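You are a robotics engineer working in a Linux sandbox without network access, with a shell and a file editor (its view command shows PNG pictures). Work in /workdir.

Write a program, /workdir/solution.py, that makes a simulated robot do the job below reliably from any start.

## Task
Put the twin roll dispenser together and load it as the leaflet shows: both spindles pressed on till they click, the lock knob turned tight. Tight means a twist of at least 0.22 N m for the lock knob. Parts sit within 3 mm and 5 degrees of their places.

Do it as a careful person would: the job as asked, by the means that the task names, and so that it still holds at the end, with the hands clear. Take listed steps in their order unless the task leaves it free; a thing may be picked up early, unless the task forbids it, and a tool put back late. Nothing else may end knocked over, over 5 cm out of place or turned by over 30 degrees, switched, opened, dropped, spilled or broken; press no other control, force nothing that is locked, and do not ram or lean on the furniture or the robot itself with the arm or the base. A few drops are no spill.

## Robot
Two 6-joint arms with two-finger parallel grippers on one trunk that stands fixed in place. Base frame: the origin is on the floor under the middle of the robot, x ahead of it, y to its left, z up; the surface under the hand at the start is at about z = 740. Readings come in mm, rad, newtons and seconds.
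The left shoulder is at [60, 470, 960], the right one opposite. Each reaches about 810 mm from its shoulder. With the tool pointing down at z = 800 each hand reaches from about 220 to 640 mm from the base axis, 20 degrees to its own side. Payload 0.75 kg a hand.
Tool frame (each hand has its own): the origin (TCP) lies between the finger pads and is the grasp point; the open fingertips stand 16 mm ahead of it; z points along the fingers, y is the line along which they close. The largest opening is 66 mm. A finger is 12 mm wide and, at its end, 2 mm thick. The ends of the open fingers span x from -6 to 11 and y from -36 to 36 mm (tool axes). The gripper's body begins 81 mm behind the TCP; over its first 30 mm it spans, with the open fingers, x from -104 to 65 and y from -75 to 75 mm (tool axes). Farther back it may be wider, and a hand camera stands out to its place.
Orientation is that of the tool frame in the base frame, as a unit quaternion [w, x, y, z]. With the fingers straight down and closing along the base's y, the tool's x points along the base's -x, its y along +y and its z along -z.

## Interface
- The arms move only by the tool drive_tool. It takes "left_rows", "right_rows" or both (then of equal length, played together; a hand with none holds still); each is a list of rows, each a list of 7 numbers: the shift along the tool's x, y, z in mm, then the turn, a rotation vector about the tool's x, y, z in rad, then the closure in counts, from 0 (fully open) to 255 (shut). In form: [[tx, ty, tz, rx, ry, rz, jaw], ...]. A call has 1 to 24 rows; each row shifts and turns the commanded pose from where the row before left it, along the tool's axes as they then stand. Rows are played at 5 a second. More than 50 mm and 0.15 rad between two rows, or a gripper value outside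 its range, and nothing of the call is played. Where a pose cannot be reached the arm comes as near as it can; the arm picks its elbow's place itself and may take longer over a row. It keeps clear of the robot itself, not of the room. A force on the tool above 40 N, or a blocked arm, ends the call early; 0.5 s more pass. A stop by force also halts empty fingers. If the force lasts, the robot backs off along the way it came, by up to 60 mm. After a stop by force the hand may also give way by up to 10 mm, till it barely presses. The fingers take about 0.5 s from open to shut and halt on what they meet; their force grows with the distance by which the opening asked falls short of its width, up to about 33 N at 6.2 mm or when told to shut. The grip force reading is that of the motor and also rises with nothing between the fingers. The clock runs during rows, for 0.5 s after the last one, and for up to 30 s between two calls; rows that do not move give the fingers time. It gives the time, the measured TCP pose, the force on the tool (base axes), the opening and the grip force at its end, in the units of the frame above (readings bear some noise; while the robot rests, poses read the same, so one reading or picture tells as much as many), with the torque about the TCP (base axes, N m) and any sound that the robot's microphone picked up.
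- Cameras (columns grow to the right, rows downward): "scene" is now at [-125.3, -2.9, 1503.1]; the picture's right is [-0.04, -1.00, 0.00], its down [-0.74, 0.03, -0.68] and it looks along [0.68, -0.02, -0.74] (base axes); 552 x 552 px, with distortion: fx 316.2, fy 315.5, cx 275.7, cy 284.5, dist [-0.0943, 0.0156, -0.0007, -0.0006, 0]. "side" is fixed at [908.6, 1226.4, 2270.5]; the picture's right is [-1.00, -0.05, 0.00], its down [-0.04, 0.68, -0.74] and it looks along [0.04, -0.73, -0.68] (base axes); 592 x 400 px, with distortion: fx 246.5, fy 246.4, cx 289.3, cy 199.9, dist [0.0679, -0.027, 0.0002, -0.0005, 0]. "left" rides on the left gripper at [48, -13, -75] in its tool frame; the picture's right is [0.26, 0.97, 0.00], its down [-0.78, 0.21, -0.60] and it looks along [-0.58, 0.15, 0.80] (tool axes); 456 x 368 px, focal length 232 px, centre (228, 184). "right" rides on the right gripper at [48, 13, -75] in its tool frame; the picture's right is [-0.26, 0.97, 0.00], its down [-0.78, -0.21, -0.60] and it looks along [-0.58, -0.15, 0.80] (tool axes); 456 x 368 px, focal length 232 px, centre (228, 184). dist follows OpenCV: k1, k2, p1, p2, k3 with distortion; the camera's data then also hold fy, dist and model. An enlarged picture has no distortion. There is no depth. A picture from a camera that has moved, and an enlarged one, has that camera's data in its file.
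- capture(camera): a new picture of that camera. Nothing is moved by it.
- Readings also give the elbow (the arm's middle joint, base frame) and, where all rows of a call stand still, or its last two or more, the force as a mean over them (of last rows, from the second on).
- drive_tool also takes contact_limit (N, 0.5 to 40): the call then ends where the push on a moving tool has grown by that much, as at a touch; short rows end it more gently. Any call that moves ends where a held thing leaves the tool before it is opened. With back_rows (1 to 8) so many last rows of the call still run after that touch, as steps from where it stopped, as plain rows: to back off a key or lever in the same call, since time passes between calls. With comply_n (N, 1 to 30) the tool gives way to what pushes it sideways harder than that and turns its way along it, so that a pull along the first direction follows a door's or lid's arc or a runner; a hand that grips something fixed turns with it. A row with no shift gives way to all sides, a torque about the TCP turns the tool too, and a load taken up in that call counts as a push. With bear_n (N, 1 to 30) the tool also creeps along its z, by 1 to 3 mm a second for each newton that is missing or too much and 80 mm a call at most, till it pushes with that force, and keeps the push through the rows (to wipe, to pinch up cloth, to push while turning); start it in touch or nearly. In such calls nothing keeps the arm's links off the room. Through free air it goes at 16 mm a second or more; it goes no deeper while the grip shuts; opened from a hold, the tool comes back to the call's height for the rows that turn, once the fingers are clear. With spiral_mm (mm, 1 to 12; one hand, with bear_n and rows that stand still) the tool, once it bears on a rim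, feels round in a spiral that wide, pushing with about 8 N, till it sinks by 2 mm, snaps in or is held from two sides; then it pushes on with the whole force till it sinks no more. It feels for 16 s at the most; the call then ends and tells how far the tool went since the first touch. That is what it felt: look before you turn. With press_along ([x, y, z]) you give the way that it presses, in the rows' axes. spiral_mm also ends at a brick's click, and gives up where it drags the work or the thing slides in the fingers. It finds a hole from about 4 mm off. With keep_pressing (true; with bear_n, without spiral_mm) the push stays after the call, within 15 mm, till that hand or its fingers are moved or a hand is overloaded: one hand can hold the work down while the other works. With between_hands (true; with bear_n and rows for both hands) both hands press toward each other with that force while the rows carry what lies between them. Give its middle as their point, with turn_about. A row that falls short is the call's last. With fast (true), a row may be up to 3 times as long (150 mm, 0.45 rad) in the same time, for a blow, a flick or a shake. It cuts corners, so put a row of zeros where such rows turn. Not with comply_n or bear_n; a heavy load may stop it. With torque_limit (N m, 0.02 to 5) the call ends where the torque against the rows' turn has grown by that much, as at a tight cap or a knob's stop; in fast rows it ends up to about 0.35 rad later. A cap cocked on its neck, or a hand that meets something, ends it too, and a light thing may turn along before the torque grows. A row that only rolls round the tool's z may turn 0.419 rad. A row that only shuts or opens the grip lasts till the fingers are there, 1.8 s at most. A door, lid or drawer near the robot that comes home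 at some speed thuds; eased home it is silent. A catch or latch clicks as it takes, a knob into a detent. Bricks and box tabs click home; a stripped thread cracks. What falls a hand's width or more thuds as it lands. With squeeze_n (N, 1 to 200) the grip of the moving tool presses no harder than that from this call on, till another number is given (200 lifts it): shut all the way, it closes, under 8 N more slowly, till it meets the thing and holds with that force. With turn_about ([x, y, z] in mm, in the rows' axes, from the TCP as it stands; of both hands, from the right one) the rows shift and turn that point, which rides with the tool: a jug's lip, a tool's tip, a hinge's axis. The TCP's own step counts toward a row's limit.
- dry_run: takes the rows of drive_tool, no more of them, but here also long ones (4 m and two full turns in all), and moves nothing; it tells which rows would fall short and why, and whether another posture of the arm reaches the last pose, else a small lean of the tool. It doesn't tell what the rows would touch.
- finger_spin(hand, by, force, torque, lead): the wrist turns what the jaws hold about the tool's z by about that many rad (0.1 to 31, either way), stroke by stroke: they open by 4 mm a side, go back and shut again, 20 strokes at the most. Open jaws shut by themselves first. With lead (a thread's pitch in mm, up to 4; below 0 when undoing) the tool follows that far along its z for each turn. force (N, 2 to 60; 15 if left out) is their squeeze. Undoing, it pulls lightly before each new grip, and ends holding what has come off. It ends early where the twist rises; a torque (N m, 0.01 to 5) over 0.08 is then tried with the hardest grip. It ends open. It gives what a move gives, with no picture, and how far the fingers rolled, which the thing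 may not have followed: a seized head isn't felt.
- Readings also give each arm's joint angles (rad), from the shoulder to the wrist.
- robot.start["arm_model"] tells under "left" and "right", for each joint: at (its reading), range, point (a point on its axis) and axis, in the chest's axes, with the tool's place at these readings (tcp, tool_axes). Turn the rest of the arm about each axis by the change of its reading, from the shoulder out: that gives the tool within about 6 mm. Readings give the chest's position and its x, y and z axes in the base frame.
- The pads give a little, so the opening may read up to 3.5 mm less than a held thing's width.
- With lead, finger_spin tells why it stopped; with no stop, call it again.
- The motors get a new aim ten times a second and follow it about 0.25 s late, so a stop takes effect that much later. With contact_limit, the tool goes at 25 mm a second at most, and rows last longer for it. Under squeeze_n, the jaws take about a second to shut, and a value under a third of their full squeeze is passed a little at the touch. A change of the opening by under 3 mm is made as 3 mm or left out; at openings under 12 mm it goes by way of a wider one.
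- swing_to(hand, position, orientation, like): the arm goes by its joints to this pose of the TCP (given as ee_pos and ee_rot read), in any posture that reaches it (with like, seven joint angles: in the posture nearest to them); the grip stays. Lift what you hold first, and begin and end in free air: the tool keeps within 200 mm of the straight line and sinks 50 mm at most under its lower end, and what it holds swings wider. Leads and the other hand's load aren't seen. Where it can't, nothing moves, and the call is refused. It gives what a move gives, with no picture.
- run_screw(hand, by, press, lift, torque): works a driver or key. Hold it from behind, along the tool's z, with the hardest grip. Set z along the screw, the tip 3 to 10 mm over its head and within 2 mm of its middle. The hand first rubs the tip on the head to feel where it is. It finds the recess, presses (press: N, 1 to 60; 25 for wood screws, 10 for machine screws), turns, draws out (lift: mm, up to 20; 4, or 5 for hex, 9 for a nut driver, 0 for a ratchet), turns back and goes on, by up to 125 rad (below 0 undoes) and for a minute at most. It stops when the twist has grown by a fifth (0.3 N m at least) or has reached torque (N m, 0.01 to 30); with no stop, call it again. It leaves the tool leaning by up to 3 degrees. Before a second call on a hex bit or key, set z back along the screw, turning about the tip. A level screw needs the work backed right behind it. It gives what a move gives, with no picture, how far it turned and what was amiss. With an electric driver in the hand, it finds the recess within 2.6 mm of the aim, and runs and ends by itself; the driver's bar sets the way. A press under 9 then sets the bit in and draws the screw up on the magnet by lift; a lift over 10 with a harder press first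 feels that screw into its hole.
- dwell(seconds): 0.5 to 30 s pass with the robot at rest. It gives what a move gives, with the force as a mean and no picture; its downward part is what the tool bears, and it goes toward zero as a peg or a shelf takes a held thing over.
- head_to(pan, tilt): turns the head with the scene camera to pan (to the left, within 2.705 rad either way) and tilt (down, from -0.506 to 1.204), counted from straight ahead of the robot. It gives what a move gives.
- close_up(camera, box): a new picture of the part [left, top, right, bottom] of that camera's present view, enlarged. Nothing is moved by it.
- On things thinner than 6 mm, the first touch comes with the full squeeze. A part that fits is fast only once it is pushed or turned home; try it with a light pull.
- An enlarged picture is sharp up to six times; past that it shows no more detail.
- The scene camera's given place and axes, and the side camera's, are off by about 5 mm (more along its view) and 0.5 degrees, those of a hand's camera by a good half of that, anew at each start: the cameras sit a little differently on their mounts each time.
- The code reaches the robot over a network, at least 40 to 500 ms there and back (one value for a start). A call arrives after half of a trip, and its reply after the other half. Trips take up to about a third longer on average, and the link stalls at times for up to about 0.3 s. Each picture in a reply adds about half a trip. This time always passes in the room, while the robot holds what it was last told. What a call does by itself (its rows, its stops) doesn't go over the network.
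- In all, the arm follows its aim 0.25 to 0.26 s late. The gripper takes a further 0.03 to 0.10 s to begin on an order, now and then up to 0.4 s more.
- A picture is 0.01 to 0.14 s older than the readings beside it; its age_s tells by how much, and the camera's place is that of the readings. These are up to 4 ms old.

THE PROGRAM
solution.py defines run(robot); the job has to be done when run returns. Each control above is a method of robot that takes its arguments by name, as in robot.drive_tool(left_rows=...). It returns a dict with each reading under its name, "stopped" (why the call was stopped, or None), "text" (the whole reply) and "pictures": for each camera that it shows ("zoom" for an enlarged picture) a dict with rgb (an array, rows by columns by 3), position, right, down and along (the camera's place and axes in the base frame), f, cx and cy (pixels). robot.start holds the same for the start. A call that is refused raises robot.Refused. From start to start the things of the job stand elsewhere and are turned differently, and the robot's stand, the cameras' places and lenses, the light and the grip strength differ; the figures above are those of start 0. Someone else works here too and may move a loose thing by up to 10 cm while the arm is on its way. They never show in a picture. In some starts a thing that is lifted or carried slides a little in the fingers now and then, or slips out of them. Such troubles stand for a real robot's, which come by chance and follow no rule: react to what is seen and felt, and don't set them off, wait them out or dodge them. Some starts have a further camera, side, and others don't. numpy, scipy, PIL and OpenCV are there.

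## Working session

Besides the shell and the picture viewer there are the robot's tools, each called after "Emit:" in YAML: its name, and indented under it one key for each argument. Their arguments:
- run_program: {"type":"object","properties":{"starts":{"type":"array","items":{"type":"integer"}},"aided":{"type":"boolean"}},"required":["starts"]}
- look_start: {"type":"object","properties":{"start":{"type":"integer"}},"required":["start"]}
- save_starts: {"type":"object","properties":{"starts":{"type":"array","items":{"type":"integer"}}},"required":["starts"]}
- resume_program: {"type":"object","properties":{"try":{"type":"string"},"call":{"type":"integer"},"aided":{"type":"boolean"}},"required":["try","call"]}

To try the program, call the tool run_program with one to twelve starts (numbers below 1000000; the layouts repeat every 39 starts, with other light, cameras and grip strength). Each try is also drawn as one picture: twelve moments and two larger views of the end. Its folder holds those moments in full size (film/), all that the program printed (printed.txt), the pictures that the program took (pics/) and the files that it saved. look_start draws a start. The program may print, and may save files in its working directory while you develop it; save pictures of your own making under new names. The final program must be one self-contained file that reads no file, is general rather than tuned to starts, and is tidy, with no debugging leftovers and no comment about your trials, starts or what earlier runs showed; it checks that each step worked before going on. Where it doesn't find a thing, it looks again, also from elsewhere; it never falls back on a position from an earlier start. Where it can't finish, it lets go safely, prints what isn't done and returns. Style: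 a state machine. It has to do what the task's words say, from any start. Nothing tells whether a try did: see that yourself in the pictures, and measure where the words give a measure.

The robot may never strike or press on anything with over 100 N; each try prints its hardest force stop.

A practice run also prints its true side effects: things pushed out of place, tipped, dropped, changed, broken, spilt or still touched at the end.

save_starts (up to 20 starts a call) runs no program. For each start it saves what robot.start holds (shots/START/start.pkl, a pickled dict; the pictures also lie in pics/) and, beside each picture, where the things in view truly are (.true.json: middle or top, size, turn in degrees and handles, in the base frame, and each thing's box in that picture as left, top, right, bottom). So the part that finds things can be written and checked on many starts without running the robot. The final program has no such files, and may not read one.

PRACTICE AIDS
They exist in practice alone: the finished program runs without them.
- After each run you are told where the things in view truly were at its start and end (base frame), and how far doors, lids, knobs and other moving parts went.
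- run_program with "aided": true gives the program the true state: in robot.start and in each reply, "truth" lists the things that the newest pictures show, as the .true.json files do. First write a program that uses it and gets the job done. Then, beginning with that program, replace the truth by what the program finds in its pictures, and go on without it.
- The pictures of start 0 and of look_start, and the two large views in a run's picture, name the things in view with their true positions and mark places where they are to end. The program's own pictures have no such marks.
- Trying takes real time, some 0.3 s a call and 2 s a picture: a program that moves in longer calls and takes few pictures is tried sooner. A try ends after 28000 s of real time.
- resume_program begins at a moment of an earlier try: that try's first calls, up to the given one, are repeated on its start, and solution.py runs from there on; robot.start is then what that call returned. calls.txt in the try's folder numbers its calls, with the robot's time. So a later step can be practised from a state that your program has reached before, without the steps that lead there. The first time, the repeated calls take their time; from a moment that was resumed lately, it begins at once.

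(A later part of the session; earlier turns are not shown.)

```bash
cd /workdir; cat src/30_hand.py src/40_shapes.py
```

```text
# -------------------------------------------------------------------- hands

class Trouble(Exception):
    """A move did not go as planned; the job takes stock before it goes on."""


def joint_loads(side, q, load):
    """Torques (N m) that the arm's weight and a load (kg) put on the joints."""
    links = link_poses(side, q)
    masses = ((1, 0.8, (42, 0, 210)), (2, 0.6, (0, 0, 150)), (4, 0.9, (0, 0, 90)), (5, load, (0, 0, HAND)))
    torques = np.zeros(np.shape(q))
    for joint, axis in ((1, Y), (2, Y), (3, Z), (4, Y)):
        link = links[joint]
        direction = link[..., :3, axis] * (SIDES[side] if axis == Z else 1)
        for carrier, mass, centre in masses:
            if carrier >= joint:
                arm = carry(links[carrier], np.array([centre]))[..., 0, :] - link[..., :3, 3]
                torques[..., joint] -= 0.00981 * mass * np.cross(direction, arm)[..., 2]
    return torques


def between(start, end, steps):
    """Poses along the straight way from one pose to another, without the first."""
    spin = as_step(inverse(start) @ end)[3:]
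    return np.array([make_pose(start[:3, :3] @ cv2.Rodrigues(spin * t)[0],
                               start[:3, 3] + t * (end[:3, 3] - start[:3, 3]))
                     for t in np.arange(1, steps + 1) / steps])


class Hand:
    """One arm with its gripper, steered to true poses in spite of its soft joints.

    A joint rests short of its command by a sag that grows with its torque and by
    a band of friction on the side that it came from. The commands lead by both,
    and what is left over is learnt from move to move.
    """

    SAG = np.array([0, 2.8, 2.6, 3.0, 3.0, 0]) / 1000
    BAND = np.array([1.0, 3.0, 2.0, 1.2, 1.5, 1.5]) / 1000
    BAND_PER_TORQUE = np.array([0, 1.25, 1.2, 0, 0, 0]) / 1000
    OPENING = 66.0
    ROLL_RANGE = 2.7

    def __init__(self, rig, side):
        self.rig, self.side = rig, side
        self.read(rig.robot.start)
        self.command = self.read_pose
        self.ways, self.extra_sag, self.extra_band = np.zeros((3, 6))
        self.jaw, self.load = 0, 0.0

    def read(self, reply):
        w, x, y, z = reply[self.side + "_ee_rot"]
        self.read_pose = make_pose(Rotation.from_quat([x, y, z, w]).as_matrix(), reply[self.side + "_ee_pos"])
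        self.q = joints_for(self.side, self.read_pose)
        if np.isnan(self.q).any():
            self.q = np.delete(reply[self.side + "_joint angles"], 2)
        self.width = reply[self.side + "_grip_width"]
        self.force = reply.get(self.side + "_mean force", reply[self.side + "_ft_force"])[2]
        self.twist = reply[self.side + "_wrist_torque"][2]

    @property
    def pose(self):
        return self.rig.calibration.tool(self.side, self.q)

    @property
    def rolled(self):
        """How far the wrist is turned about the tool's z axis."""
        return SIDES[self.side] * self.q[5]

    def bodies(self, camera):
        """What of this arm may hide things from a camera."""
        bodies = [(self.pose @ pose, solid) for pose, solid in gripper_bodies(self.width)]
        if camera == self.side:
            return bodies[:2]
        return bodies + [(link, ARM_LINK) for link in link_poses(self.side, self.q)[1:3]]

    def wrists(self, poses):
        """Where the wrist is for some tool poses, from the shoulder."""
        return (inverse(self.rig.calibration.mount[self.side]) @ poses @ shift(z=-HAND))[..., :3, 3] - shoulder(self.side)

    def joints(self, poses, stretch=602.0):
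        """Joint readings for true poses, as near as the arm comes.

        It draws in to keep the wrist within a stretch of the shoulder; at the wrist's limit the tool leans.
        """
        wrist = self.wrists(poses)
        spare = np.sqrt(np.maximum(stretch ** 2 - wrist[..., 2] ** 2, 0)) - length(wrist[..., :2])
        inward = np.minimum(spare, 0)[..., None] * unit(wrist[..., :2])
        q = self.rig.calibration.joints(self.side, shift(inward[..., 0], inward[..., 1]) @ poses)
        q[..., 4] = np.minimum(q[..., 4], JOINT_HIGH[4] + 0.07)
        return q

    def commands(self, path, push=0.0):
        """Commanded poses that take the joints along a path, with some downward push (N) to spare."""
        ways = []
        for step in np.diff(np.vstack([self.q, path]), axis=0):
            self.ways = np.where(abs(step) > 1e-3, np.sign(step), self.ways)
            ways.append(self.ways)
        torques = joint_loads(self.side, path, self.load - push / 9.81)
        band = self.BAND + self.BAND_PER_TORQUE * abs(torques) + self.extra_band
        return tool_pose(self.side, path - self.SAG * torques + self.extra_sag + np.array(ways) * band)

    def learn(self, target):
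        miss = np.clip(target - self.q, -0.012, 0.012)
        self.extra_sag = np.clip(self.extra_sag + 0.6 * miss, -0.03, 0.03)
        self.extra_band = np.clip(self.extra_band + 0.08 * miss * self.ways, -self.BAND, 2 * self.BAND)

    def drive(self, rows, **options):
        """Play rows of six numbers at the present jaw; gives the last reply."""
        rows = [[*map(float, row), self.jaw] for row in rows]
        for first in range(0, len(rows), 24):
            reply = self.rig.act("drive_tool", **{self.side + "_rows": rows[first:first + 24]}, **options)
            if reply["stopped"]:
                self.command = self.read_pose
                break
        return reply

    def follow(self, poses, push=None):
        """Take the tool through true poses: with a push where it may touch, else through free air.

        The straighter the elbow, the slower it goes, as the joints' friction then reads as a large force.
        """
        path = self.joints(poses)
        rows = []
        for command, elbow in zip(self.commands(path, push or 0.0), path[:, 2]):
            step = as_step(inverse(self.command) @ command)
            pace = np.interp(elbow, (0.7, 1.4), (0.15, 1)) if push is None else 1
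            parts = int(max(length(step[:3]) / 48, length(step[3:]) / 0.145) / pace) + 1
            for pose in between(self.command, command, parts):
                rows.append(as_step(inverse(self.command) @ pose))
                self.command = pose
        reply = self.drive(rows + [np.zeros(6)] * 2)
        if push is None:
            if reply["stopped"]:
                raise Trouble(f"the {self.side} hand was stopped: {reply['stopped']}")
            if length(self.pose[:3, 3] - poses[-1, :3, 3]) > 30:
                self.command = self.read_pose
                raise Trouble(f"the {self.side} hand did not get to its aim")
            self.learn(path[-1])
        return reply

    def go(self, pose, pace=20.0, push=None):
        """Move straight to a true pose, by pace mm a row at most."""
        step = as_step(inverse(self.pose) @ pose)
        steps = int(max(length(step[:3]) / pace, length(step[3:]) / 0.1)) + 2
        return self.follow(between(self.pose, pose, steps), push)

    def settle(self, pose, tolerance=0.6, point=(0, 0, 0)):
        """Go to a pose and correct until a point of the tool is within the tolerance."""
        point = np.array([point], float)
        for _ in range(5):
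            miss = (carry(pose, point) - carry(self.pose, point))[0]
            if length(as_step(inverse(self.pose) @ pose)[3:]) > 0.008:
                self.go(pose)
            elif length(miss * [1, 1, 0.4]) > tolerance:
                self.go(shift(*miss) @ self.pose)
            else:
                break

    def bear_down(self, force):
        """Push down on what is held until the force shows."""
        rest = shift(z=-2) @ self.pose
        for push in range(force, force + 30, 6):
            if self.force < force:
                self.go(rest, push=push)

    def roll(self, angle, pace, **options):
        """Turn the wrist alone, by pace rad a row at most."""
        rows = int(abs(angle) / pace) + 1
        self.command = self.command @ turn(Z, angle)
        return self.drive([[0, 0, 0, 0, 0, angle / rows]] * rows + [np.zeros(6)] * 2, **options)

    def swing(self, q):
        """Go by the joints to a posture."""
        self.command = self.commands(np.array([q]))[0]
        x, y, z, w = Rotation.from_matrix(self.command[:3, :3]).as_quat()
        reply = self.rig.act("swing_to", hand=self.side, position=self.command[:3, 3].tolist(),
                             orientation=[w, x, y, z], like=np.insert(q, 2, 0).tolist())
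        if reply["stopped"]:
            self.command = self.read_pose
            raise Trouble(f"the {self.side} arm was stopped: {reply['stopped']}")

    def counts(self, width):
        return int(round(255 * (1 - width / self.OPENING)))

    def open(self, width, **options):
        self.jaw = self.counts(width)
        return self.drive([np.zeros(6)] * 2, **options)


class Rig:
    """The robot with its calibration: both hands and the cameras."""

    def __init__(self, robot):
        self.robot, self.calibration = robot, Calibration()
        self.hands = {side: Hand(self, side) for side in SIDES}
        self.lenses = {camera: dict(robot.start["pictures"][camera]) for camera in ("scene", *SIDES)}
        self.mounts = {side: inverse(hand.read_pose) @ picture_pose(self.lenses[side])
                       for side, hand in self.hands.items()}

    def act(self, control, **arguments):
        try:
            reply = getattr(self.robot, control)(**arguments)
        except self.robot.Refused as refusal:
            raise Trouble(f"{control} was refused: {refusal}") from None
        for hand in self.hands.values():
            hand.read(reply)
        return reply

    def camera_pose(self, camera, picture=None):
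        """True pose of a camera, now or when it took a picture."""
        if camera == "scene":
            return self.calibration.camera_pose(camera, picture_pose(picture or self.lenses[camera]))
        hand = self.hands[camera]
        given = picture_pose(picture) if picture else hand.read_pose @ self.mounts[camera]
        return self.calibration.camera_pose(camera, given, hand.q)

    def picture(self, camera, points=None):
        """A hand camera's whole picture, or any camera's enlarged one around some points."""
        if points is None:
            return self.robot.capture(camera=camera)["pictures"][camera]
        lens = self.lenses[camera]
        size = np.array(lens["rgb"].shape[1::-1])
        local = carry(inverse(self.camera_pose(camera)), np.asarray(points, float))
        local[:, 2] = np.maximum(local[:, 2], 0.58 * length(local[:, :2]))
        matrix = np.array([[lens["f"], 0, lens["cx"]], [0, lens.get("fy", lens["f"]), lens["cy"]], [0, 0, 1]])
        pixels = cv2.projectPoints(local, np.zeros(3), np.zeros(3), matrix,
                                   np.array(lens.get("dist", np.zeros(5))))[0][:, 0]
        low, high = np.clip(pixels.min(0), 0, size), np.clip(pixels.max(0), 0, size)
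        if (high - low).min() < 1:
            return None
        extent = size * np.clip(((high - low) / size).max(), 0.17, 1)
        corner = np.clip((low + high - extent) / 2, 0, size - extent)
        box = np.round(np.r_[corner, corner + extent]).astype(int).tolist()
        return self.robot.close_up(camera=camera, box=box)["pictures"]["zoom"]

    def view(self, camera, points=None):
        picture = self.picture(camera, points)
        return picture and View(camera, picture, self.camera_pose(camera, picture))


# ------------------------------------------------------------------- shapes

class Solid:
    """A convex body, given by its corners."""

    def __init__(self, points):
        hull = ConvexHull(points)
        self.points = hull.points[hull.vertices]
        self.faces = np.unique(hull.equations.round(3), axis=0)
        self.middle = self.points.mean(0)
        self.radius = length(self.points - self.middle).max()

    def entry(self, eye, rays):
        """How far each unit ray from the eye goes before it enters; inf if it misses or starts inside."""
        entry = np.full(len(rays), np.inf)
        near = length(np.cross(rays, self.middle - eye)) < self.radius
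        if near.any() and (self.faces @ np.r_[eye, 1]).max() > 0:
            rate = rays[near] @ self.faces[:, :3].T + 1e-9
            crossing = -(self.faces @ np.r_[eye, 1]) / rate
            enter = np.where(rate < 0, crossing, 0).max(1)
            entry[near] = np.where(enter < np.where(rate > 0, crossing, np.inf).min(1), enter, np.inf)
        return entry


def circle(radius, z, x=0.0, y=0.0, sides=36):
    angle = np.arange(sides) * 2 * np.pi / sides
    return np.c_[x + radius * np.cos(angle), y + radius * np.sin(angle), np.full(sides, z)]


def box(xs, ys, zs):
    return Solid(list(itertools.product(xs, ys, zs)))


def lathe(*profile, x=0.0, sides=36):
    """A round body through the (radius, z) points of a profile."""
    return Solid(np.vstack([circle(radius, z, x, sides=sides) for radius, z in profile]))


def rounded(half_x, half_y, *profile, xs=(-1, 1), ys=(-1, 1)):
    """A body over some corners of a rectangle, rounded off by the (radius, z) points of a profile."""
    return Solid(np.vstack([circle(radius, z, i * half_x, j * half_y, 16)
                            for i in xs for j in ys for radius, z in profile]))


def rectangle(xs, ys, z):
    return np.array([[xs[i], ys[j], z] for i, j in ((0, 0), (1, 0), (1, 1), (0, 1))], float)


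def along_loop(loop, spacing):
    """Points spaced along a closed polygon, and its direction at each."""
    sides = np.roll(loop, -1, 0) - loop
    ends = np.cumsum(length(sides))
    count = int(ends[-1] / spacing) + 4
    places = (np.arange(count) + 0.5) * ends[-1] / count
    side = np.searchsorted(ends, places)
    direction = unit(sides)[side]
    return loop[side] + sides[side] - direction * (ends[side] - places)[:, None], direction


UPRIGHT = np.eye(4)


@dataclass(eq=False)
class Shape:
    """A kind of thing, with its origin in the middle of its underside.

    holes are the mouths of dark openings, counterclockwise as seen from outside;
    period is the turn about z after which it looks the same (0 if it is round);
    rests are the ways in which it can stand or lie on the bench.
    """
    name: str
    solids: list
    holes: list = field(default_factory=list)
    period: float = 0.0
    mass: float = 0.03
    rests: tuple = (UPRIGHT,)

    def __post_init__(self):
        self.points = np.vstack([solid.points for solid in self.solids])
        self.low, self.high = self.points.min(0), self.points.max(0)
        self.middle = (self.low + self.high) / 2


PEG_X, FLOOR, POST_TOP = 64.0, 4.0, 143.0
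SLOT = np.array([46.0, -61.5, FLOOR])
LYING = shift(-52, 0, 18) @ turn(Y, np.pi / 2)
COVER_WALL = ((7, 0), (7, 113), (5, 115))

PLATE = Shape(
    "back plate",
    [rounded(121, 69, (5.2, 0), (7, 3), (7, 13.7)), box((7, 85), (-67, -56), (13, 17.6)),
     lathe((6, 13), (6, 114), sides=16), lathe((3.8, 114), (3.8, POST_TOP), sides=16),
     *(lathe((6, 13), (6, 20), x=x, sides=16) for x in (-PEG_X, PEG_X))],
    [rectangle((10, 82), (-63.8, -59.0), 17.6)], period=2 * np.pi, mass=0.27)
SPINDLE = Shape(
    "spindle", [lathe((18.1, 0), (18.1, 95.5), (13, 104))], [circle(7.3, 0)[::-1]], mass=0.08,
    rests=(LYING, UPRIGHT, shift(z=104) @ turn(Y, np.pi)))
RING = Shape("brake ring", [lathe((28, 0), (28, 9.3), (27, 10))], [circle(18.8, 9.3)], mass=0.02)
ROLL = Shape("roll", [lathe((23, 0), (52, 4), (52, 94.5), (23, 98), sides=48)], [circle(22.6, 98)], mass=0.12)
SHUTTER = Shape("shutter", [box((-35.5, 35.5), (-2, 2), (0, 90))], period=np.pi, rests=(shift(z=8),))
BLOCK = Shape("slotted block", [box((-45, 45), (-25, 25), (0, 28))], period=np.pi)
COVER = Shape(
    "cover",
    [rounded(117, 65, (7, 97), *COVER_WALL[1:]), rounded(117, 65, *COVER_WALL, ys=(1,)),
     *(rounded(117, 65, *COVER_WALL, xs=(side,)) for side in (-1, 1)),
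     *(box((side * 82, side * 117), (-72, -69), (0, 97)) for side in (-1, 1)), lathe((21, 115), (21, 131))],
    [circle(4.5, 131)], period=2 * np.pi, mass=0.25)
KNOB = Shape(
    "lock knob",
    [Solid([[17.9 * np.cos(a), 17.9 * np.sin(a), z] for z in (8, 21.4)
            for a in np.add.outer(np.arange(6) * 60, (-7, 7)).ravel() * DEG]), lathe((11, 0), (11, 8))],
    period=np.pi / 3, mass=0.02)

# A finger as it stands when shut, by its x range and thickness at some z; then the gripper's body.
FINGER = Solid([[x, y, z] for z, xs, thickness in ((16, (-2, 10), 2), (-29, (-10, 23), 21), (-81, (-22, 34), 21))
                for x in xs for y in (0, thickness)])
GRIPPER = (box((-25, 35), (-75, 75), (-110, -81)), box((-35, 35), (-32, 32), (-235, -105)),
           box((-112, -62), (-24, 24), (-150, -95)), box((-62, -35), (-24, 24), (-150, -115)),
           box((42, 68), (-26, 26), (-96, -68)))
ARM_LINK = box((-35, 35), (-35, 35), (-30, 330))


def gripper_bodies(width):
    """Poses in the tool frame and solids of a gripper that is open by this width."""
    fingers = [(np.diag([1, side, 1, 1]) @ shift(y=width / 2), FINGER) for side in (-1, 1)]
    return fingers + [(UPRIGHT, solid) for solid in GRIPPER]


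def skin(bodies, spacing):
    """Points spread over the outsides of some bodies."""
    points = []
    for pose, solid in bodies:
        low, high = solid.points.min(0), solid.points.max(0)
        counts = np.ceil((high - low) / spacing).astype(int) + 1
        grid = np.stack(np.meshgrid(*map(np.linspace, low, high, counts)), -1).reshape(-1, 3)
        depth = (grid @ solid.faces[:, :3].T + solid.faces[:, 3]).max(1)
        points.append(carry(pose, np.vstack([solid.points, grid[(depth < 0.5) & (depth > -0.7 * spacing)]])))
    return np.vstack(points)


class Thing:
    """A shape at a pose. With a carrier (a hand or the plate) it rides along with that.

    companions are bodies, in the thing's own frame, that always go with it and hide parts of it.
    """

    def __init__(self, shape, pose, companions=()):
        self.shape, self.local, self.carrier, self.companions = shape, pose, None, list(companions)
        self.mishaps = 0

    @property
    def pose(self):
        return self.local if self.carrier is None else self.carrier.pose @ self.local

    @pose.setter
    def pose(self, pose):
        self.local = pose if self.carrier is None else inverse(self.carrier.pose) @ pose

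    def put_on(self, carrier):
        pose, self.carrier = self.pose, carrier
        self.pose = pose

    @property
    def middle(self):
        return carry(self.pose, self.shape.middle[None])[0]

    @property
    def points(self):
        return carry(self.pose, self.shape.points)

    @property
    def bodies(self):
        pose = self.pose
        return [(pose, solid) for solid in self.shape.solids]


def bodies_of(things):
    return [body for thing in things for body in thing.bodies]
```

```bash
cd /workdir; cat src/10_base.py src/20_view.py src/25_calib.py; cat dev.py brief.py snap.py sh.py
```

```text
"""Put the twin roll dispenser together and load it as its leaflet shows.

The program is a state machine (see Job). It calibrates the cameras and the
arms on the grain of the bench, finds the parts, carries the back plate to a
spot within good reach and then fits the spindles, brake rings, rolls, shutter,
cover and lock knob. Every step is checked before the next one begins.

Lengths are in mm and angles in rad. A pose is a 4 x 4 matrix in the base frame.
"""
import contextlib
import functools
import itertools
from dataclasses import dataclass, field

import cv2
import numpy as np
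from scipy.ndimage import gaussian_filter1d
from scipy.optimize import least_squares
from scipy.spatial import ConvexHull
from scipy.spatial.transform import Rotation

TABLE = 740.0
DEG = np.pi / 180
X, Y, Z = 0, 1, 2


# ----------------------------------------------------------------- geometry

def turn(axis, angle):
    """Pose(s) turned about a coordinate axis."""
    angle = np.asarray(angle, float)
    pose = np.zeros(angle.shape + (4, 4))
    i, j = (axis + 1) % 3, (axis + 2) % 3
    pose[..., axis, axis] = pose[..., 3, 3] = 1
    pose[..., i, i] = pose[..., j, j] = np.cos(angle)
    pose[..., j, i] = np.sin(angle)
    pose[..., i, j] = -np.sin(angle)
    return pose


def shift(x=0.0, y=0.0, z=0.0):
    """Pose(s) shifted without a turn."""
    offset = np.stack(np.broadcast_arrays(x, y, z), -1)
    pose = np.broadcast_to(np.eye(4), offset.shape[:-1] + (4, 4)).copy()
    pose[..., :3, 3] = offset
    return pose


def make_pose(rotation, position):
    pose = np.eye(4)
    pose[:3, :3], pose[:3, 3] = rotation, position
    return pose


def nudge(step):
    """Pose from a shift and a rotation vector."""
    return make_pose(cv2.Rodrigues(np.asarray(step[3:], float))[0], step[:3])


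def as_step(pose):
    """Shift and rotation vector of a pose."""
    return np.r_[pose[:3, 3], Rotation.from_matrix(pose[:3, :3]).as_rotvec()]


def inverse(pose):
    return np.linalg.inv(pose)


def carry(pose, points):
    """Points (n, 3) taken along by pose(s)."""
    return points @ np.swapaxes(pose[..., :3, :3], -1, -2) + pose[..., None, :3, 3]


def length(vectors):
    return np.linalg.norm(vectors, axis=-1)


def unit(vectors):
    return vectors / np.maximum(length(vectors), 1e-9)[..., None]


def heading(pose):
    return np.arctan2(pose[..., 1, 0], pose[..., 0, 0])


def lean(pose):
    """Angle between a pose's z axis and the vertical."""
    return np.arccos(np.clip(pose[..., 2, 2], -1, 1))


def lies(pose):
    return 45 * DEG < lean(pose) < 135 * DEG


def wrap(angle):
    return (angle + np.pi) % (2 * np.pi) - np.pi


def pointing(yaw, pitch=0.0, roll=0.0):
    """Tool attitude: fingers down, leaning by pitch toward yaw, rolled about themselves."""
    return turn(Z, yaw) @ turn(Y, np.pi - np.asarray(pitch)) @ turn(Z, roll)


# --------------------------------------------------------------- kinematics

SIDES = {"left": -1.0, "right": 1.0}
UPPER_ARM = (59.55, 300.0)
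FOREARM = 300.0
HAND = 199.7
JOINT_LOW = np.array([-1.5, -1.2, 0.47, -2.2, 0.26, -2.85])
JOINT_HIGH = np.array([1.5, 1.2, 2.75, 2.2, 2.10, 2.85])


def shoulder(side):
    return np.array([60.0, -470.0 * SIDES[side], 960.0])


def link_poses(side, q):
    """Poses of the six links, each at its joint, and of the tool."""
    q, sign = np.asarray(q, float), SIDES[side]
    waist = shift(*shoulder(side)) @ turn(Z, sign * q[..., 0])
    upper = waist @ turn(Y, q[..., 1])
    elbow = upper @ shift(UPPER_ARM[0], 0, UPPER_ARM[1]) @ turn(Y, q[..., 2])
    fore = elbow @ shift(z=FOREARM) @ turn(Z, sign * q[..., 3])
    wrist = fore @ turn(Y, q[..., 4])
    hand = wrist @ turn(Z, sign * q[..., 5])
    return waist, upper, elbow, fore, wrist, hand, hand @ shift(z=HAND)


def tool_pose(side, q):
    return link_poses(side, q)[-1]


def joints_for(side, pose):
    """Elbow-up joint angles for tool pose(s); nan where the arm is too short."""
    sign = SIDES[side]
    wrist = pose[..., :3, 3] - HAND * pose[..., :3, 2] - shoulder(side)
    azimuth = np.arctan2(wrist[..., 1], wrist[..., 0])
    radius = length(wrist[..., :2])
    upper, crook = np.hypot(*UPPER_ARM), np.arctan2(*UPPER_ARM)
    cosine = (length(wrist) ** 2 - upper ** 2 - FOREARM ** 2) / (2 * upper * FOREARM)
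    bend = np.arccos(np.where(abs(cosine) <= 1, cosine, np.nan))
    q1 = (np.arctan2(radius, wrist[..., 2]) - crook
          - np.arctan2(FOREARM * np.sin(bend), upper + FOREARM * np.cos(bend)))
    rest = turn(Y, -(q1 + bend + crook)) @ turn(Z, -azimuth) @ pose
    return np.stack([sign * azimuth, q1, bend + crook,
                     sign * np.arctan2(rest[..., 1, 2], rest[..., 0, 2]),
                     np.arccos(np.clip(rest[..., 2, 2], -1, 1)),
                     sign * np.arctan2(rest[..., 2, 1], -rest[..., 2, 0])], -1)


def within_limits(q, slack=0.0):
    return ((q >= JOINT_LOW - slack) & (q <= JOINT_HIGH + slack)).all(-1)


def strain(q):
    """How awkward postures are: 0 well inside the joints' limits, inf beyond them."""
    room = np.minimum(q - JOINT_LOW, JOINT_HIGH - q)
    cost = np.square(np.maximum(1 - room / 0.35, 0)).sum(-1) + 0.15 * q[..., 3] ** 2
    cost += 25 * np.maximum(0.85 - q[..., 2], 0) ** 2
    return np.where(within_limits(q), cost, np.inf)


# -------------------------------------------------------------------- views

def picture_pose(picture):
    """The camera's pose as the robot gives it: x right, y down, z along the view."""
    u, _, v = np.linalg.svd(np.array([picture["right"], picture["down"], picture["along"]]).T)
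    return make_pose(u @ v, picture["position"])


class View:
    """An undistorted picture together with its camera's pose."""

    def __init__(self, camera, picture, pose):
        self.camera, self.pose = camera, pose
        self.rgb = np.ascontiguousarray(picture["rgb"][..., :3])
        self.f = picture["f"]
        self.centre = np.array([picture["cx"], picture["cy"]]) - 0.5
        self.size = np.array(self.rgb.shape[1::-1])
        self.colours = None

    @property
    def eye(self):
        return self.pose[:3, 3]

    def local(self, points):
        return (points - self.eye) @ self.pose[:3, :3]

    def project(self, points):
        local = self.local(points)
        return self.f * local[..., :2] / np.maximum(local[..., 2:], 1e-3) + self.centre

    def shows(self, pixels, border=0):
        return ((pixels >= border) & (pixels <= self.size - 1 - border)).all(-1)

    def rays(self, pixels):
        flat = (pixels - self.centre) / self.f
        return np.concatenate([flat, np.ones_like(flat[..., :1])], -1) @ self.pose[:3, :3].T

    def adjust(self, pixels, points):
        """Move the camera until some points show at some pixels."""
        start = self.pose

        def misses(step):
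            self.pose = start @ nudge(step)
            return (self.project(points) - pixels).ravel()

        misses(least_squares(misses, np.zeros(6), loss="soft_l1", f_scale=0.3,
                             x_scale=[1, 1, 1, 0.005, 0.005, 0.005]).x)


def hit_level(eye, rays, height):
    return eye + rays * (height - eye[2]) / rays[..., 2:]


def looks_wooden(rgb):
    return cv2.inRange(cv2.cvtColor(rgb, cv2.COLOR_RGB2HSV), (9, 45, 35), (28, 185, 255)) > 0


class BenchMap:
    """The bench top seen from above at 1 mm a pixel; rows run along x, columns along y."""

    ORIGIN = np.array([150.0, -850.0])
    SHAPE = (800, 1700)
    PATCH = 18

    def __init__(self, views):
        self.rgb = np.zeros(self.SHAPE + (3,), np.uint8)
        self.seen = np.zeros(self.SHAPE, bool)
        grain, wood = np.zeros(self.SHAPE, np.float32), np.zeros(self.SHAPE, bool)
        for view in views:
            rgb, seen = self.flatten(view)
            new = seen & ~self.seen
            view_grain, view_wood = self.grain_of(rgb, seen)
            self.rgb[new], grain[new], wood[new] = rgb[new], view_grain[new], view_wood[new]
            self.seen |= seen
        self.grain, self.wood = grain, wood
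        eye = views[0].eye
        cx, cy = (eye[:2] - self.ORIGIN)[::-1] + 0.5
        self.view = View("scene", {"rgb": self.rgb, "f": eye[2] - TABLE, "cx": cx, "cy": cy},
                         make_pose([[0, 1, 0], [1, 0, 0], [0, 0, -1]], eye))

    @classmethod
    def flatten(cls, view):
        """A view thrown onto the bench top, and where it reaches."""
        lens = np.array([[view.f, 0, view.centre[0]], [0, view.f, view.centre[1]], [0, 0, 1]])
        corner = np.r_[cls.ORIGIN, TABLE] - view.eye
        warp = lens @ view.pose[:3, :3].T @ np.c_[[0, 1, 0], [1, 0, 0], corner]
        size, flags = cls.SHAPE[::-1], cv2.WARP_INVERSE_MAP
        rgb = cv2.warpPerspective(view.rgb, warp, size, flags=flags | cv2.INTER_LINEAR)
        inner = np.pad(np.ones(view.size[::-1] - 6, np.uint8), 3)
        seen = cv2.warpPerspective(inner, warp, size, flags=flags | cv2.INTER_NEAREST) > 0
        rows, columns = np.ogrid[:cls.SHAPE[0], :cls.SHAPE[1]]
        return rgb, seen & (warp[2, 0] * columns + warp[2, 1] * rows + warp[2, 2] > 0)

    @staticmethod
    def grain_of(rgb, seen):
        """Fine brightness pattern of the bare wood, and where bare wood shows."""
        wood = (looks_wooden(cv2.blur(rgb, (3, 3))) & seen).astype(np.uint8)
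        square = np.ones((5, 5), np.uint8)
        wood = cv2.erode(cv2.morphologyEx(wood, cv2.MORPH_CLOSE, square), square)
        weight = wood.astype(np.float32)
        level = np.log(rgb.sum(2, dtype=np.float32) + 10) * weight
        fine, coarse = (cv2.GaussianBlur(level, (0, 0), s) / (cv2.GaussianBlur(weight, (0, 0), s) + 1e-6)
                        for s in (1.0, 4.0))
        return (fine - coarse) * weight, wood > 0

    def match(self, view, reach, least):
        """Pixels of a view and the bench points that they show, found by the grain; None if too few agree."""
        grain, wood = self.grain_of(*self.flatten(view))
        half, edge = self.PATCH, self.PATCH + reach
        whole = cv2.blur(wood.astype(np.float32), (2 * half + 1,) * 2) > 0.95
        spots = np.argwhere(whole[edge:-edge:12, edge:-edge:12]) * 12 + edge
        ground = np.c_[spots + self.ORIGIN, np.full(len(spots), TABLE)]
        spots = spots[length(ground - view.eye) < 2.0 * (view.eye[2] - TABLE)]
        shown, found = [], []
        for row, column in spots[::len(spots) // 160 + 1]:
            score = cv2.matchTemplate(
                self.grain[row - edge:row + edge + 1, column - edge:column + edge + 1],
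                grain[row - half:row + half + 1, column - half:column + half + 1], cv2.TM_CCOEFF_NORMED)
            i, j = np.unravel_index(score.argmax(), score.shape)
            if score[i, j] > 0.55 and 0 < min(i, j) and max(i, j) < 2 * reach:
                offset = [i + peak_offset(*score[i - 1:i + 2, j]), j + peak_offset(*score[i, j - 1:j + 2])]
                shown.append([row, column])
                found.append(np.add([row, column], offset) - reach)
        if len(shown) < least:
            return None
        shown, found = np.array(shown, float), np.array(found)
        _, agree = cv2.findHomography(shown, found, cv2.RANSAC, 1.0 + reach / 30)
        if agree is None or agree.sum() < least:
            return None
        shown, found = (np.c_[p + self.ORIGIN, np.full(len(p), TABLE)][agree.ravel() > 0]
                        for p in (shown, found))
        return view.project(shown), found

    def locate(self, view):
        """Correct a view's pose by the grain, from coarse to fine; gives the matches, or None."""
        given, pivot = view.pose, shift(*view.eye)
        for yaw in (0, 7, -7, 14, -14):
            view.pose = pivot @ turn(Z, yaw * DEG) @ inverse(pivot) @ given
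            for reach, least in ((90, 20), (20, 35), (5, 40), (3, 40)):
                matches = self.match(view, reach, least)
                if matches is None:
                    break
                view.adjust(*matches)
            else:
                return matches
        return None


def peak_offset(before, top, after):
    """Where a parabola through three samples peaks, from the middle one."""
    return 0.5 * (before - after) / np.minimum(before - 2 * top + after, -1e-9)


# -------------------------------------------------------------- calibration

class Calibration:
    """How far the cameras and the arms truly are from where they are read.

    The scene camera has a pose error. Each arm has a mount error, an offset in
    each joint and a pose error of its camera. All of them are fitted to the
    bench grain as the hand cameras see it from several postures.
    """

    SCENE_SPREAD = np.array([4, 4, 6, 0.008, 0.008, 0.008])
    ARM_SPREAD = np.array([4, 4, 4, 0.008, 0.008, 1e-4,
                           0.02, 0.015, 0.015, 0.04, 0.04, 0.04,
                           2.5, 2.5, 2.5, 0.004, 0.004, 0.004])

    def __init__(self):
        self.sightings = []
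        self.adopt(np.zeros(42))

    def adopt(self, values):
        self.values = values
        self.scene = nudge(values[:6] * self.SCENE_SPREAD)
        self.mount, self.offsets, self.camera = {}, {}, {}
        for side, part in zip(SIDES, values[6:].reshape(2, -1) * self.ARM_SPREAD):
            place = shift(*shoulder(side))
            self.mount[side] = place @ nudge(part[:6]) @ inverse(place)
            self.offsets[side] = part[6:12]
            self.camera[side] = nudge(part[12:])

    def tool(self, side, q):
        """True tool pose(s) at read joint angles."""
        return self.mount[side] @ tool_pose(side, q + self.offsets[side])

    def joints(self, side, pose):
        """Joint readings at which the tool truly has this pose."""
        return joints_for(side, inverse(self.mount[side]) @ pose) - self.offsets[side]

    def camera_pose(self, camera, given, q=None):
        """True pose of a camera whose pose is given as read."""
        if camera == "scene":
            return given @ self.scene
        return self.tool(camera, q) @ inverse(tool_pose(camera, q)) @ given @ self.camera[camera]

    def add(self, view, given, q, matches, scene_pose):
        """Note the grain matches of a hand view against a map drawn from scene_pose."""
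        pixels, points = (m[::len(m) // 50 + 1] for m in matches)
        self.sightings.append((view.camera, q, inverse(tool_pose(view.camera, q)) @ given,
                               (pixels - view.centre) / view.f, carry(inverse(scene_pose), points)))

    def knows(self, side):
        return sum(sighting[0] == side for sighting in self.sightings) >= 6

    def solve(self, scene_given):
        """Fit all errors to the sightings."""
        def misses(values):
            self.adopt(values)
            scene = self.camera_pose("scene", scene_given)
            out = [values]
            for side, q, on_tool, flat, rays in self.sightings:
                points = hit_level(scene[:3, 3], rays @ scene[:3, :3].T, TABLE)
                local = carry(inverse(self.tool(side, q) @ on_tool @ self.camera[side]), points)
                out.append(((local[:, :2] / local[:, 2:] - flat) * 500).ravel())
            return np.concatenate(out)

        fit = least_squares(misses, self.values, max_nfev=5)
        self.adopt(least_squares(misses, fit.x, loss="soft_l1", f_scale=2.0, max_nfev=4).x)
# ---- dev only
import pickle as _pk, time as _tm, os as _os, sys as _sys, traceback as _tb, io as _io
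np.set_printoptions(precision=2,suppress=True,linewidth=200)
_T=[]; sys_print=print
def print(*a): pass
def tr(*a):
    s=' '.join(('%.2f'%x if isinstance(x,(float,np.floating)) else str(x)) for x in a); _T.append(s); open('trace.txt','a').write(s+'\n')
class Logged:
    def __init__(s,robot):
        s.r=robot; s.start=robot.start; s.Refused=robot.Refused; s.n=0; s.t=robot.start.get('time',0); s.last=robot.start; s.truth=None
    def __getattr__(s,k):
        f=getattr(s.r,k)
        def g(**a):
            r=f(**a); s.n+=1; s.t=r.get('time',s.t); s.truth=r.get('truth',s.truth)
            if 'time' in r:
                s.last=r; h=a.get('hand') or ('left' if 'left_rows' in a else 'right')
                ex=[l for l in r['text'].split('\n') if not l.startswith(('time','left','right','chest','head')) or 'turned' in l or 'rolled' in l]
                open('calls.log','a').write('%d %.1f %s %s %s p%s F%s w%s g%s %s %s\n'%(s.n,s.t,k,h,{x:y for x,y in a.items() if x not in('left_rows','right_rows','position','orientation','like','hand')},r[h+'_ee_pos'],r[h+'_ft_force'],r[h+'_grip_width'],r[h+'_finger_force'],r['stopped'] or '',ex or ''))
                if ex or r['stopped']: tr('   !',s.n,r['stopped'] or '',' | '.join(ex)[:300])
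            return r
        return g
def _consts():
    d={k:v for k,v in globals().items() if isinstance(v,(type,Shape,Solid)) and getattr(v,'__module__',__name__)==__name__}
    return d
def _save(job,R,state):
    ids={id(v):k for k,v in _consts().items()}; ids[id(R)]='robot'
    class P(_pk.Pickler):
        def persistent_id(s,o): return ids.get(id(o))
    import zlib
    b=_io.BytesIO(); P(b).dump((job,R.n,state)); open('snap_%d_%s.pkl'%(R.n,state),'wb').write(zlib.compress(b.getvalue(),1))
def _load(path,R):
    import zlib
    class U(_pk.Unpickler):
        def persistent_load(s,k): return R if k=='robot' else globals()[k]
    return U(_io.BytesIO(zlib.decompress(open(path,'rb').read()))).load()
exec(open('/workdir/viz.py').read())
_state=['']
_look=Job.look
def _l(s,*a,**k):
    v=_look(s,*a,**k); R=s.rig.robot
    for x in v:
        cv2.imwrite('v_%d_%s.jpg'%(R.n,x.camera),overlay(x,s.bench.things,s.arms(),2)[...,::-1],[1,88])
        _pk.dump(dict(camera=x.camera,png=cv2.imencode('.png',x.rgb)[1],pose=x.pose,f=x.f,centre=x.centre,tones=dict(s.wood_tones),truth=R.truth,state=_state[0],
            hands={k:(h.q,h.width,h.pose) for k,h in s.rig.hands.items()},things=[(t.shape.name,t.pose,getattr(t.carrier,'side',t.carrier is not None),t is (s.move and s.move.thing)) for t in s.bench.things]),open('look_%03d.pkl'%R.n,'wb'))
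    return v
Job.look=_l
_judge=judge; _quiet=[0]
def judge(thing,views,hiding,*a,**k):
    b=thing.pose; m=thing.middle; r=_judge(thing,views,hiding,*a,**k)
    if 'reaches' not in k and (views[0].size[0]<1000 or length(thing.middle-m)>2 or (r or 0)<.6):
        tr('   fit',thing.shape.name,[v.camera[0] for v in views],r if r is None else round(r,2),thing.middle-m,as_step(thing.pose@inverse(b))[3:]/DEG)
    return r
_bm=Bench.map_the_rest
def _m(s,view,hiding):
    _bm(s,view,hiding)
    H=s.relief(3).heights-TABLE
    cv2.imwrite('map.jpg',np.vstack([cv2.resize(overlay(view,s.things,hiding,1),None,fx=.6,fy=.6,interpolation=cv2.INTER_AREA)[::-1,::-1,::-1],cv2.resize(np.uint8(np.dstack([s.top*100,s.bare*100,np.clip(H*.8+(H>0)*50,0,255)])),(1020,480),interpolation=cv2.INTER_NEAREST)[::-1,::-1]]))
Bench.map_the_rest=_m
def st(job,tag):
    m=job.move; h=m.hand; r=inverse(job.goal())@m.thing.pose; L=job.rig.robot.last
    tr('   ',tag,'rel',r[:3,3].round(1),(as_step(r)[3:]/DEG).round(1),'F',L.get(h.side+'_mean force',L[h.side+'_ft_force']),'w',h.width,*(['Tz',h.twist] if m.thing.shape is KNOB else []))
def near(job,thing):
    T=[t for t in job.rig.robot.truth or [] if KIND.get(t['name']) is thing.shape]
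    return min(T,key=lambda t:length(np.array(t['centre'])-thing.middle)) if T else None
def tru(job,tag,save=True):
    m=job.move; V=job.look('scene',around(np.vstack([m.thing.points,job.plate.points]),8)); t=near(job,m.thing); p=near(job,job.plate)
    if save: cv2.imwrite('e_%s.jpg'%tag,overlay(V[0],job.bench.things,job.arms(),2)[...,::-1])
    if t and p: tr('    true',tag,(np.array(t['centre'])-p['centre'])-(carry(job.goal(),m.thing.shape.middle[None])[0]-job.plate.middle),'tilt',t['tilt'],'yaw',t['yaw'],'plate',p['centre'],p['yaw'],p['tilt'])
_go=Hand.go; _job=[None]
def _g(s,pose,*a,**k):
    r=_go(s,pose,*a,**k); J=_job[0]
    if (len(a)>1 or k.get('push') is not None) and J and J.move and J.move.thing.carrier is s: st(J,'%d p%d to %.0f'%(s.rig.robot.n,a[1] if len(a)>1 else k['push'],(inverse(J.goal())@pose@J.move.thing.local)[2,3]))
    return r
Hand.go=_g
_roll=Hand.roll
def _r(s,a,*b,**k):
    r=_roll(s,a,*b,**k)
    if abs(a)<.1: tr('      twist',s.twist,s.force)
    return r
Hand.roll=_r
def run(robot):
    R=Logged(robot); t0=_tm.time()
    if R.t>0:
        w=open('/workdir/resume.txt').read().split(); job,R.n,name=_load(w[0],R); job.__dict__={'strokes':0,'snug':False,**job.__dict__}; state=getattr(job,w[1] if len(w)>1 else name)
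    else: job=Job(R); state=job.calibrate
    _job[0]=job
    if _os.path.exists('/workdir/hook.py'): exec(open('/workdir/hook.py').read(),globals())
    if globals().get("EXP"): EXP(job); state=None
    try:
        while state:
            _save(job,R,state.__name__); m=job.move; name=_state[0]=state.__name__
            if globals().get('STOP') and STOP(job,name): break
            tr('%d %.0fs %s'%(R.n,R.t,name),*([m.thing.shape.name,m.hand.side,'seat' if m.seat else 'spot %s'%m.goal[:2,3],'cost %.1f pitch %d->%d rise %d'%(m.cost,180-lean(m.thing.pose@m.grip)/DEG,180-lean(job.goal()@m.grip)/DEG,m.rise)] if name=='approach' else []))
            try: state=state()
            except Trouble as e: tr('TROUBLE',e); state=job.after(e)
            if name=='calibrate': tr('    sightings',[sum(x[0]==k for x in job.rig.calibration.sightings) for k in SIDES])
            if name in('grip','align','slot_in','confirm_slot','press','thread','screw','regrip','tighten') and job.move: st(job,name) if name!='grip' else tr('    w',job.move.hand.width)
    except Exception: tr(_tb.format_exc()[-900:])
    tr('end %d calls %.0fs sim %.0fs real'%(R.n,R.t,_tm.time()-t0),'seated',sum(bool(s.part) for s in job.seats))
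    sys_print('\n'.join([l for l in _T[:-1] if l.startswith(('TROUBLE','Trace'))][-4:]+_T[-1:]))
import sys,glob,re
# brief.py RUN [start] : one line per move
for f in sorted(glob.glob('/workdir/runs/%03d_start%s/trace.txt'%(int(sys.argv[1]),sys.argv[2] if len(sys.argv)>2 else '*'))):
    print('==',f.split('/')[-2]); line=''; st=''; last=''
    for l in open(f):
        l=l.rstrip(); m=re.match(r'(\d+) (\d+)s (\w+)(.*)',l)
        if m:
            st=m[3]
            if st=='approach':
                print(line); line='%s %s'%(m[1],re.sub(r'\s+',' ',m[4]).replace('brake ','').replace('back ','').replace('lock ','').replace(' cost','').replace(' pitch','').replace(' rise 0','').replace('left','L').replace('right','R').replace('spot ','').replace(' seat',''))+':'
            elif st in('search','revisit','give_up','tighten','screw','thread'): line+=' '+{'screw':'s'}.get(st,st)
            elif st=='align' and last=='align': line+=' +'
            last=st
        elif l.startswith(('TROUBLE','Trace','end')): line+=' <<'+l[:70]+'>>'
        elif l.startswith('   !') and 'snap' not in l: line+=' !'+l[4:60]
        elif l.startswith('   fit') and st=='check' and 'plate' not in l and ('cover' not in l or 'cover' in line):
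            g=re.search(r"\] (\S+) \[(.*?)\] \[(.*?)\]",l); line+=' chk %s z%.1f t%.1f'%(g[1],float(g[2].split()[2]),max(abs(float(x)) for x in g[3].split()[:2]))
        elif l.startswith('   fit') and st=='align' and not ('plate' in l and 'plate' not in line[:12]) and not ('cover' in l and 'knob' in line):
            g=re.search(r"\] (\S+) \[(.*?)\] \[(.*?)\]",l); d=sum(float(x)**2 for x in g[2].split())**.5; a=sum(float(x)**2 for x in g[3].split())**.5
            line+=' (%s %.0fmm %.0f°)'%(g[1],d,a)
        elif re.match(r'\s+\d+ p\d+ to',l) and st in('enter','close','slot_in'): line+='.'
    print(line)
import build,sys,os
_cwd=os.getcwd(); os.chdir('/workdir/tmp')
exec(build.src+open('/workdir/dev.py').read()); os.chdir(_cwd); print=sys_print
def snap(run,n,start='*'):
    import glob
    class R: pass
    return _load(glob.glob('/workdir/runs/%03d_start%s/snap_%s_*.pkl'%(run,start,n))[0],R())[0]

import glob,pickle
SH={s.name:s for s in (PLATE,SPINDLE,RING,ROLL,SHUTTER,BLOCK,COVER,KNOB)}
def looks(run,start='*'): return sorted(glob.glob('/workdir/runs/%03d_start%s/look_*.pkl'%(run,start)))
def look(f):
    d=pickle.load(open(f,'rb')); v=View(d['camera'],dict(rgb=cv2.imdecode(d['png'],1),f=d['f'],cx=d['centre'][0]+.5,cy=d['centre'][1]+.5),d['pose'])
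    d['view']=sort_colours(v,d['tones']); d['T']=[Thing(SH[t[0]],t[1]) for t in d['things']]; d['n']=int(f[-7:-4])
    d['moved']=next((T for T,t in zip(d['T'],d['things']) if t[3]),None)
    d['arms']=[(P@p,s) for q,w,P in d['hands'].values() for p,s in gripper_bodies(w)]+[(l,ARM_LINK) for k,(q,w,P) in d['hands'].items() for l in link_poses(k,q)[1:3]]
    d['hide']=lambda t:d['arms']+bodies_of(o for o in d['T'] if o is not t)
    return d
__all__=[k for k in globals() if not k.startswith('__')]
import sys,glob; from tools import *
# sh.py RUN[_START] height cols names...
a=sys.argv[1].split('_'); d=glob.glob('/workdir/runs/%03d_start%s'%(int(a[0]),a[1] if len(a)>1 else '*'))[0]
ims=[im(sorted(glob.glob(d+'/'+n+'*'))[0]) for n in sys.argv[4:]]
H=int(sys.argv[2]); sheet([cv2.resize(i,(i.shape[1]*H//i.shape[0],H),interpolation=cv2.INTER_AREA) for i in ims],int(sys.argv[3]),'/workdir/tmp/a.png')
```

```bash
cd /workdir; python3 brief.py 55 16 | cut -c1-220 | head -20; grep -n -B22 -A12 "thud" runs/055_start16/trace.txt | cut -c1-200 | head -70; ls runs/055_start16 | head -80 | tr '\n' ' '
```

```text
== 055_start16

58  roll L [390. 375.] 3.0 0->0:
80  ring R [360. -90.] 3.8 20->20: <<TROUBLE the brake ring is no longer where it was>>
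94  spindle L [439. 570.03] 4.5 21->21: ! 112  heard: thud, thud search
132  plate R [480. 90.] 21.1 40->40:
157  spindle L [510. 472.] 6.0 15->15:
181  spindle L 2.3 21->75: (0.81 1mm 2°) (0.82 0mm 0°).. search
230  ring L [540. 345.] 3.4 0->0: search <<TROUBLE there is no way to fit the spindle>> search <<TROUBLE there is no way to fit the spindle>> search <<TROUBLE there is no way to fit the spindle>> search <<TROUBLE there i
22-80 123s approach brake ring right spot [360. -90.] cost 3.8 pitch 20->20 rise 0
23-   fit brake ring ['r'] 0.08 [0.41 1.99 0.  ] [ 0.  0. -0.]
24-TROUBLE the brake ring is no longer where it was
25-84 139s recover
26-86 142s survey
27-   fit brake ring ['s'] 0.08 [-4.69 -2.22  0.  ] [ 0.  0. -0.]
28-94 154s check
29-94 154s choose
30-94 154s approach spindle left spot [439.   570.03] cost 4.5 pitch 21->21 rise 0
31-   fit spindle ['l'] 0.84 [ 0.3  -0.21  0.  ] [-0.    0.    0.11]
32-97 169s grip
33-    w 34.60
34-102 177s transport
35-104 186s lower
36-    105 p0 to 0 rel [-13.2   1.7  -0.2] [0.1 0.  0.4] F [0.43, 0.33, 1.94] w 34.60
37-    106 p0 to 0 rel [-4.3  1.3 -0.8] [0.  0.2 0.4] F [1.1, 0.28, 2.3] w 34.60
38-    107 p0 to 0 rel [-0.4  1.1 -0.3] [-0.1  0.   0.4] F [-0.08, 0.74, 6.89] w 34.60
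39-    108 p0 to 0 rel [-0.2  0.9 -0.1] [-0.2 -0.1  0.4] F [-1.13, 0.18, 7.96] w 34.60
40-    109 p5 to 0 rel [-0.2  1.2  0.1] [-0.2 -0.1  0.4] F [-5.24, -1.27, 8.5] w 34.60
41-    110 p10 to 0 rel [-0.   1.6 -0.1] [-0.2 -0.2  0.4] F [-3.69, -0.29, 10.95] w 34.60
42-110 196s release
43-    111 p0 to -0 rel [-0.2  1.9  0.1] [-0.2 -0.3  0.4] F [-3.71, -0.95, 6.56] w 34.60
44:   ! 112  heard: thud, thud
45-112 198s survey
46-   fit spindle ['s'] 0.06 [ 0.63 -6.43  0.  ] [-0.    0.    0.17]
47-119 207s check
48-119 207s choose
49-119 207s search
50-132 249s choose
51-132 249s approach back plate right spot [480.  90.] cost 21.1 pitch 40->40 rise 0
52-   fit back plate ['r'] 0.94 [-0.75 -1.47  0.  ] [ 0.    0.   -0.05]
53-135 259s grip
54-    w 6.80
55-140 267s transport
56-142 276s lower
calls.log calls.txt film film.png look_061.pkl look_084.pkl look_097.pkl look_121.pkl look_123.pkl look_125.pkl look_127.pkl look_129.pkl look_135.pkl look_160.pkl look_184.pkl look_195.pkl look_196.pkl look_200.pkl look_201.pkl look_219.pkl look_221.pkl look_223.pkl look_225.pkl look_227.pkl look_234.pkl look_257.pkl look_259.pkl look_261.pkl look_263.pkl look_265.pkl look_274.pkl look_276.pkl look_278.pkl look_280.pkl look_282.pkl look_291.pkl look_293.pkl look_295.pkl look_297.pkl look_299.pkl look_308.pkl look_310.pkl look_312.pkl look_314.pkl look_316.pkl look_325.pkl look_327.pkl look_329.pkl look_331.pkl look_333.pkl look_342.pkl look_344.pkl look_346.pkl look_348.pkl look_350.pkl look_359.pkl look_361.pkl look_363.pkl look_365.pkl look_367.pkl look_376.pkl look_378.pkl look_380.pkl look_382.pkl look_384.pkl look_393.pkl look_395.pkl look_397.pkl look_399.pkl look_401.pkl look_410.pkl look_412.pkl look_414.pkl look_416.pkl look_418.pkl look_427.pkl look_429.pkl look_431.pkl look_433.pkl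 look_435.pkl 
```

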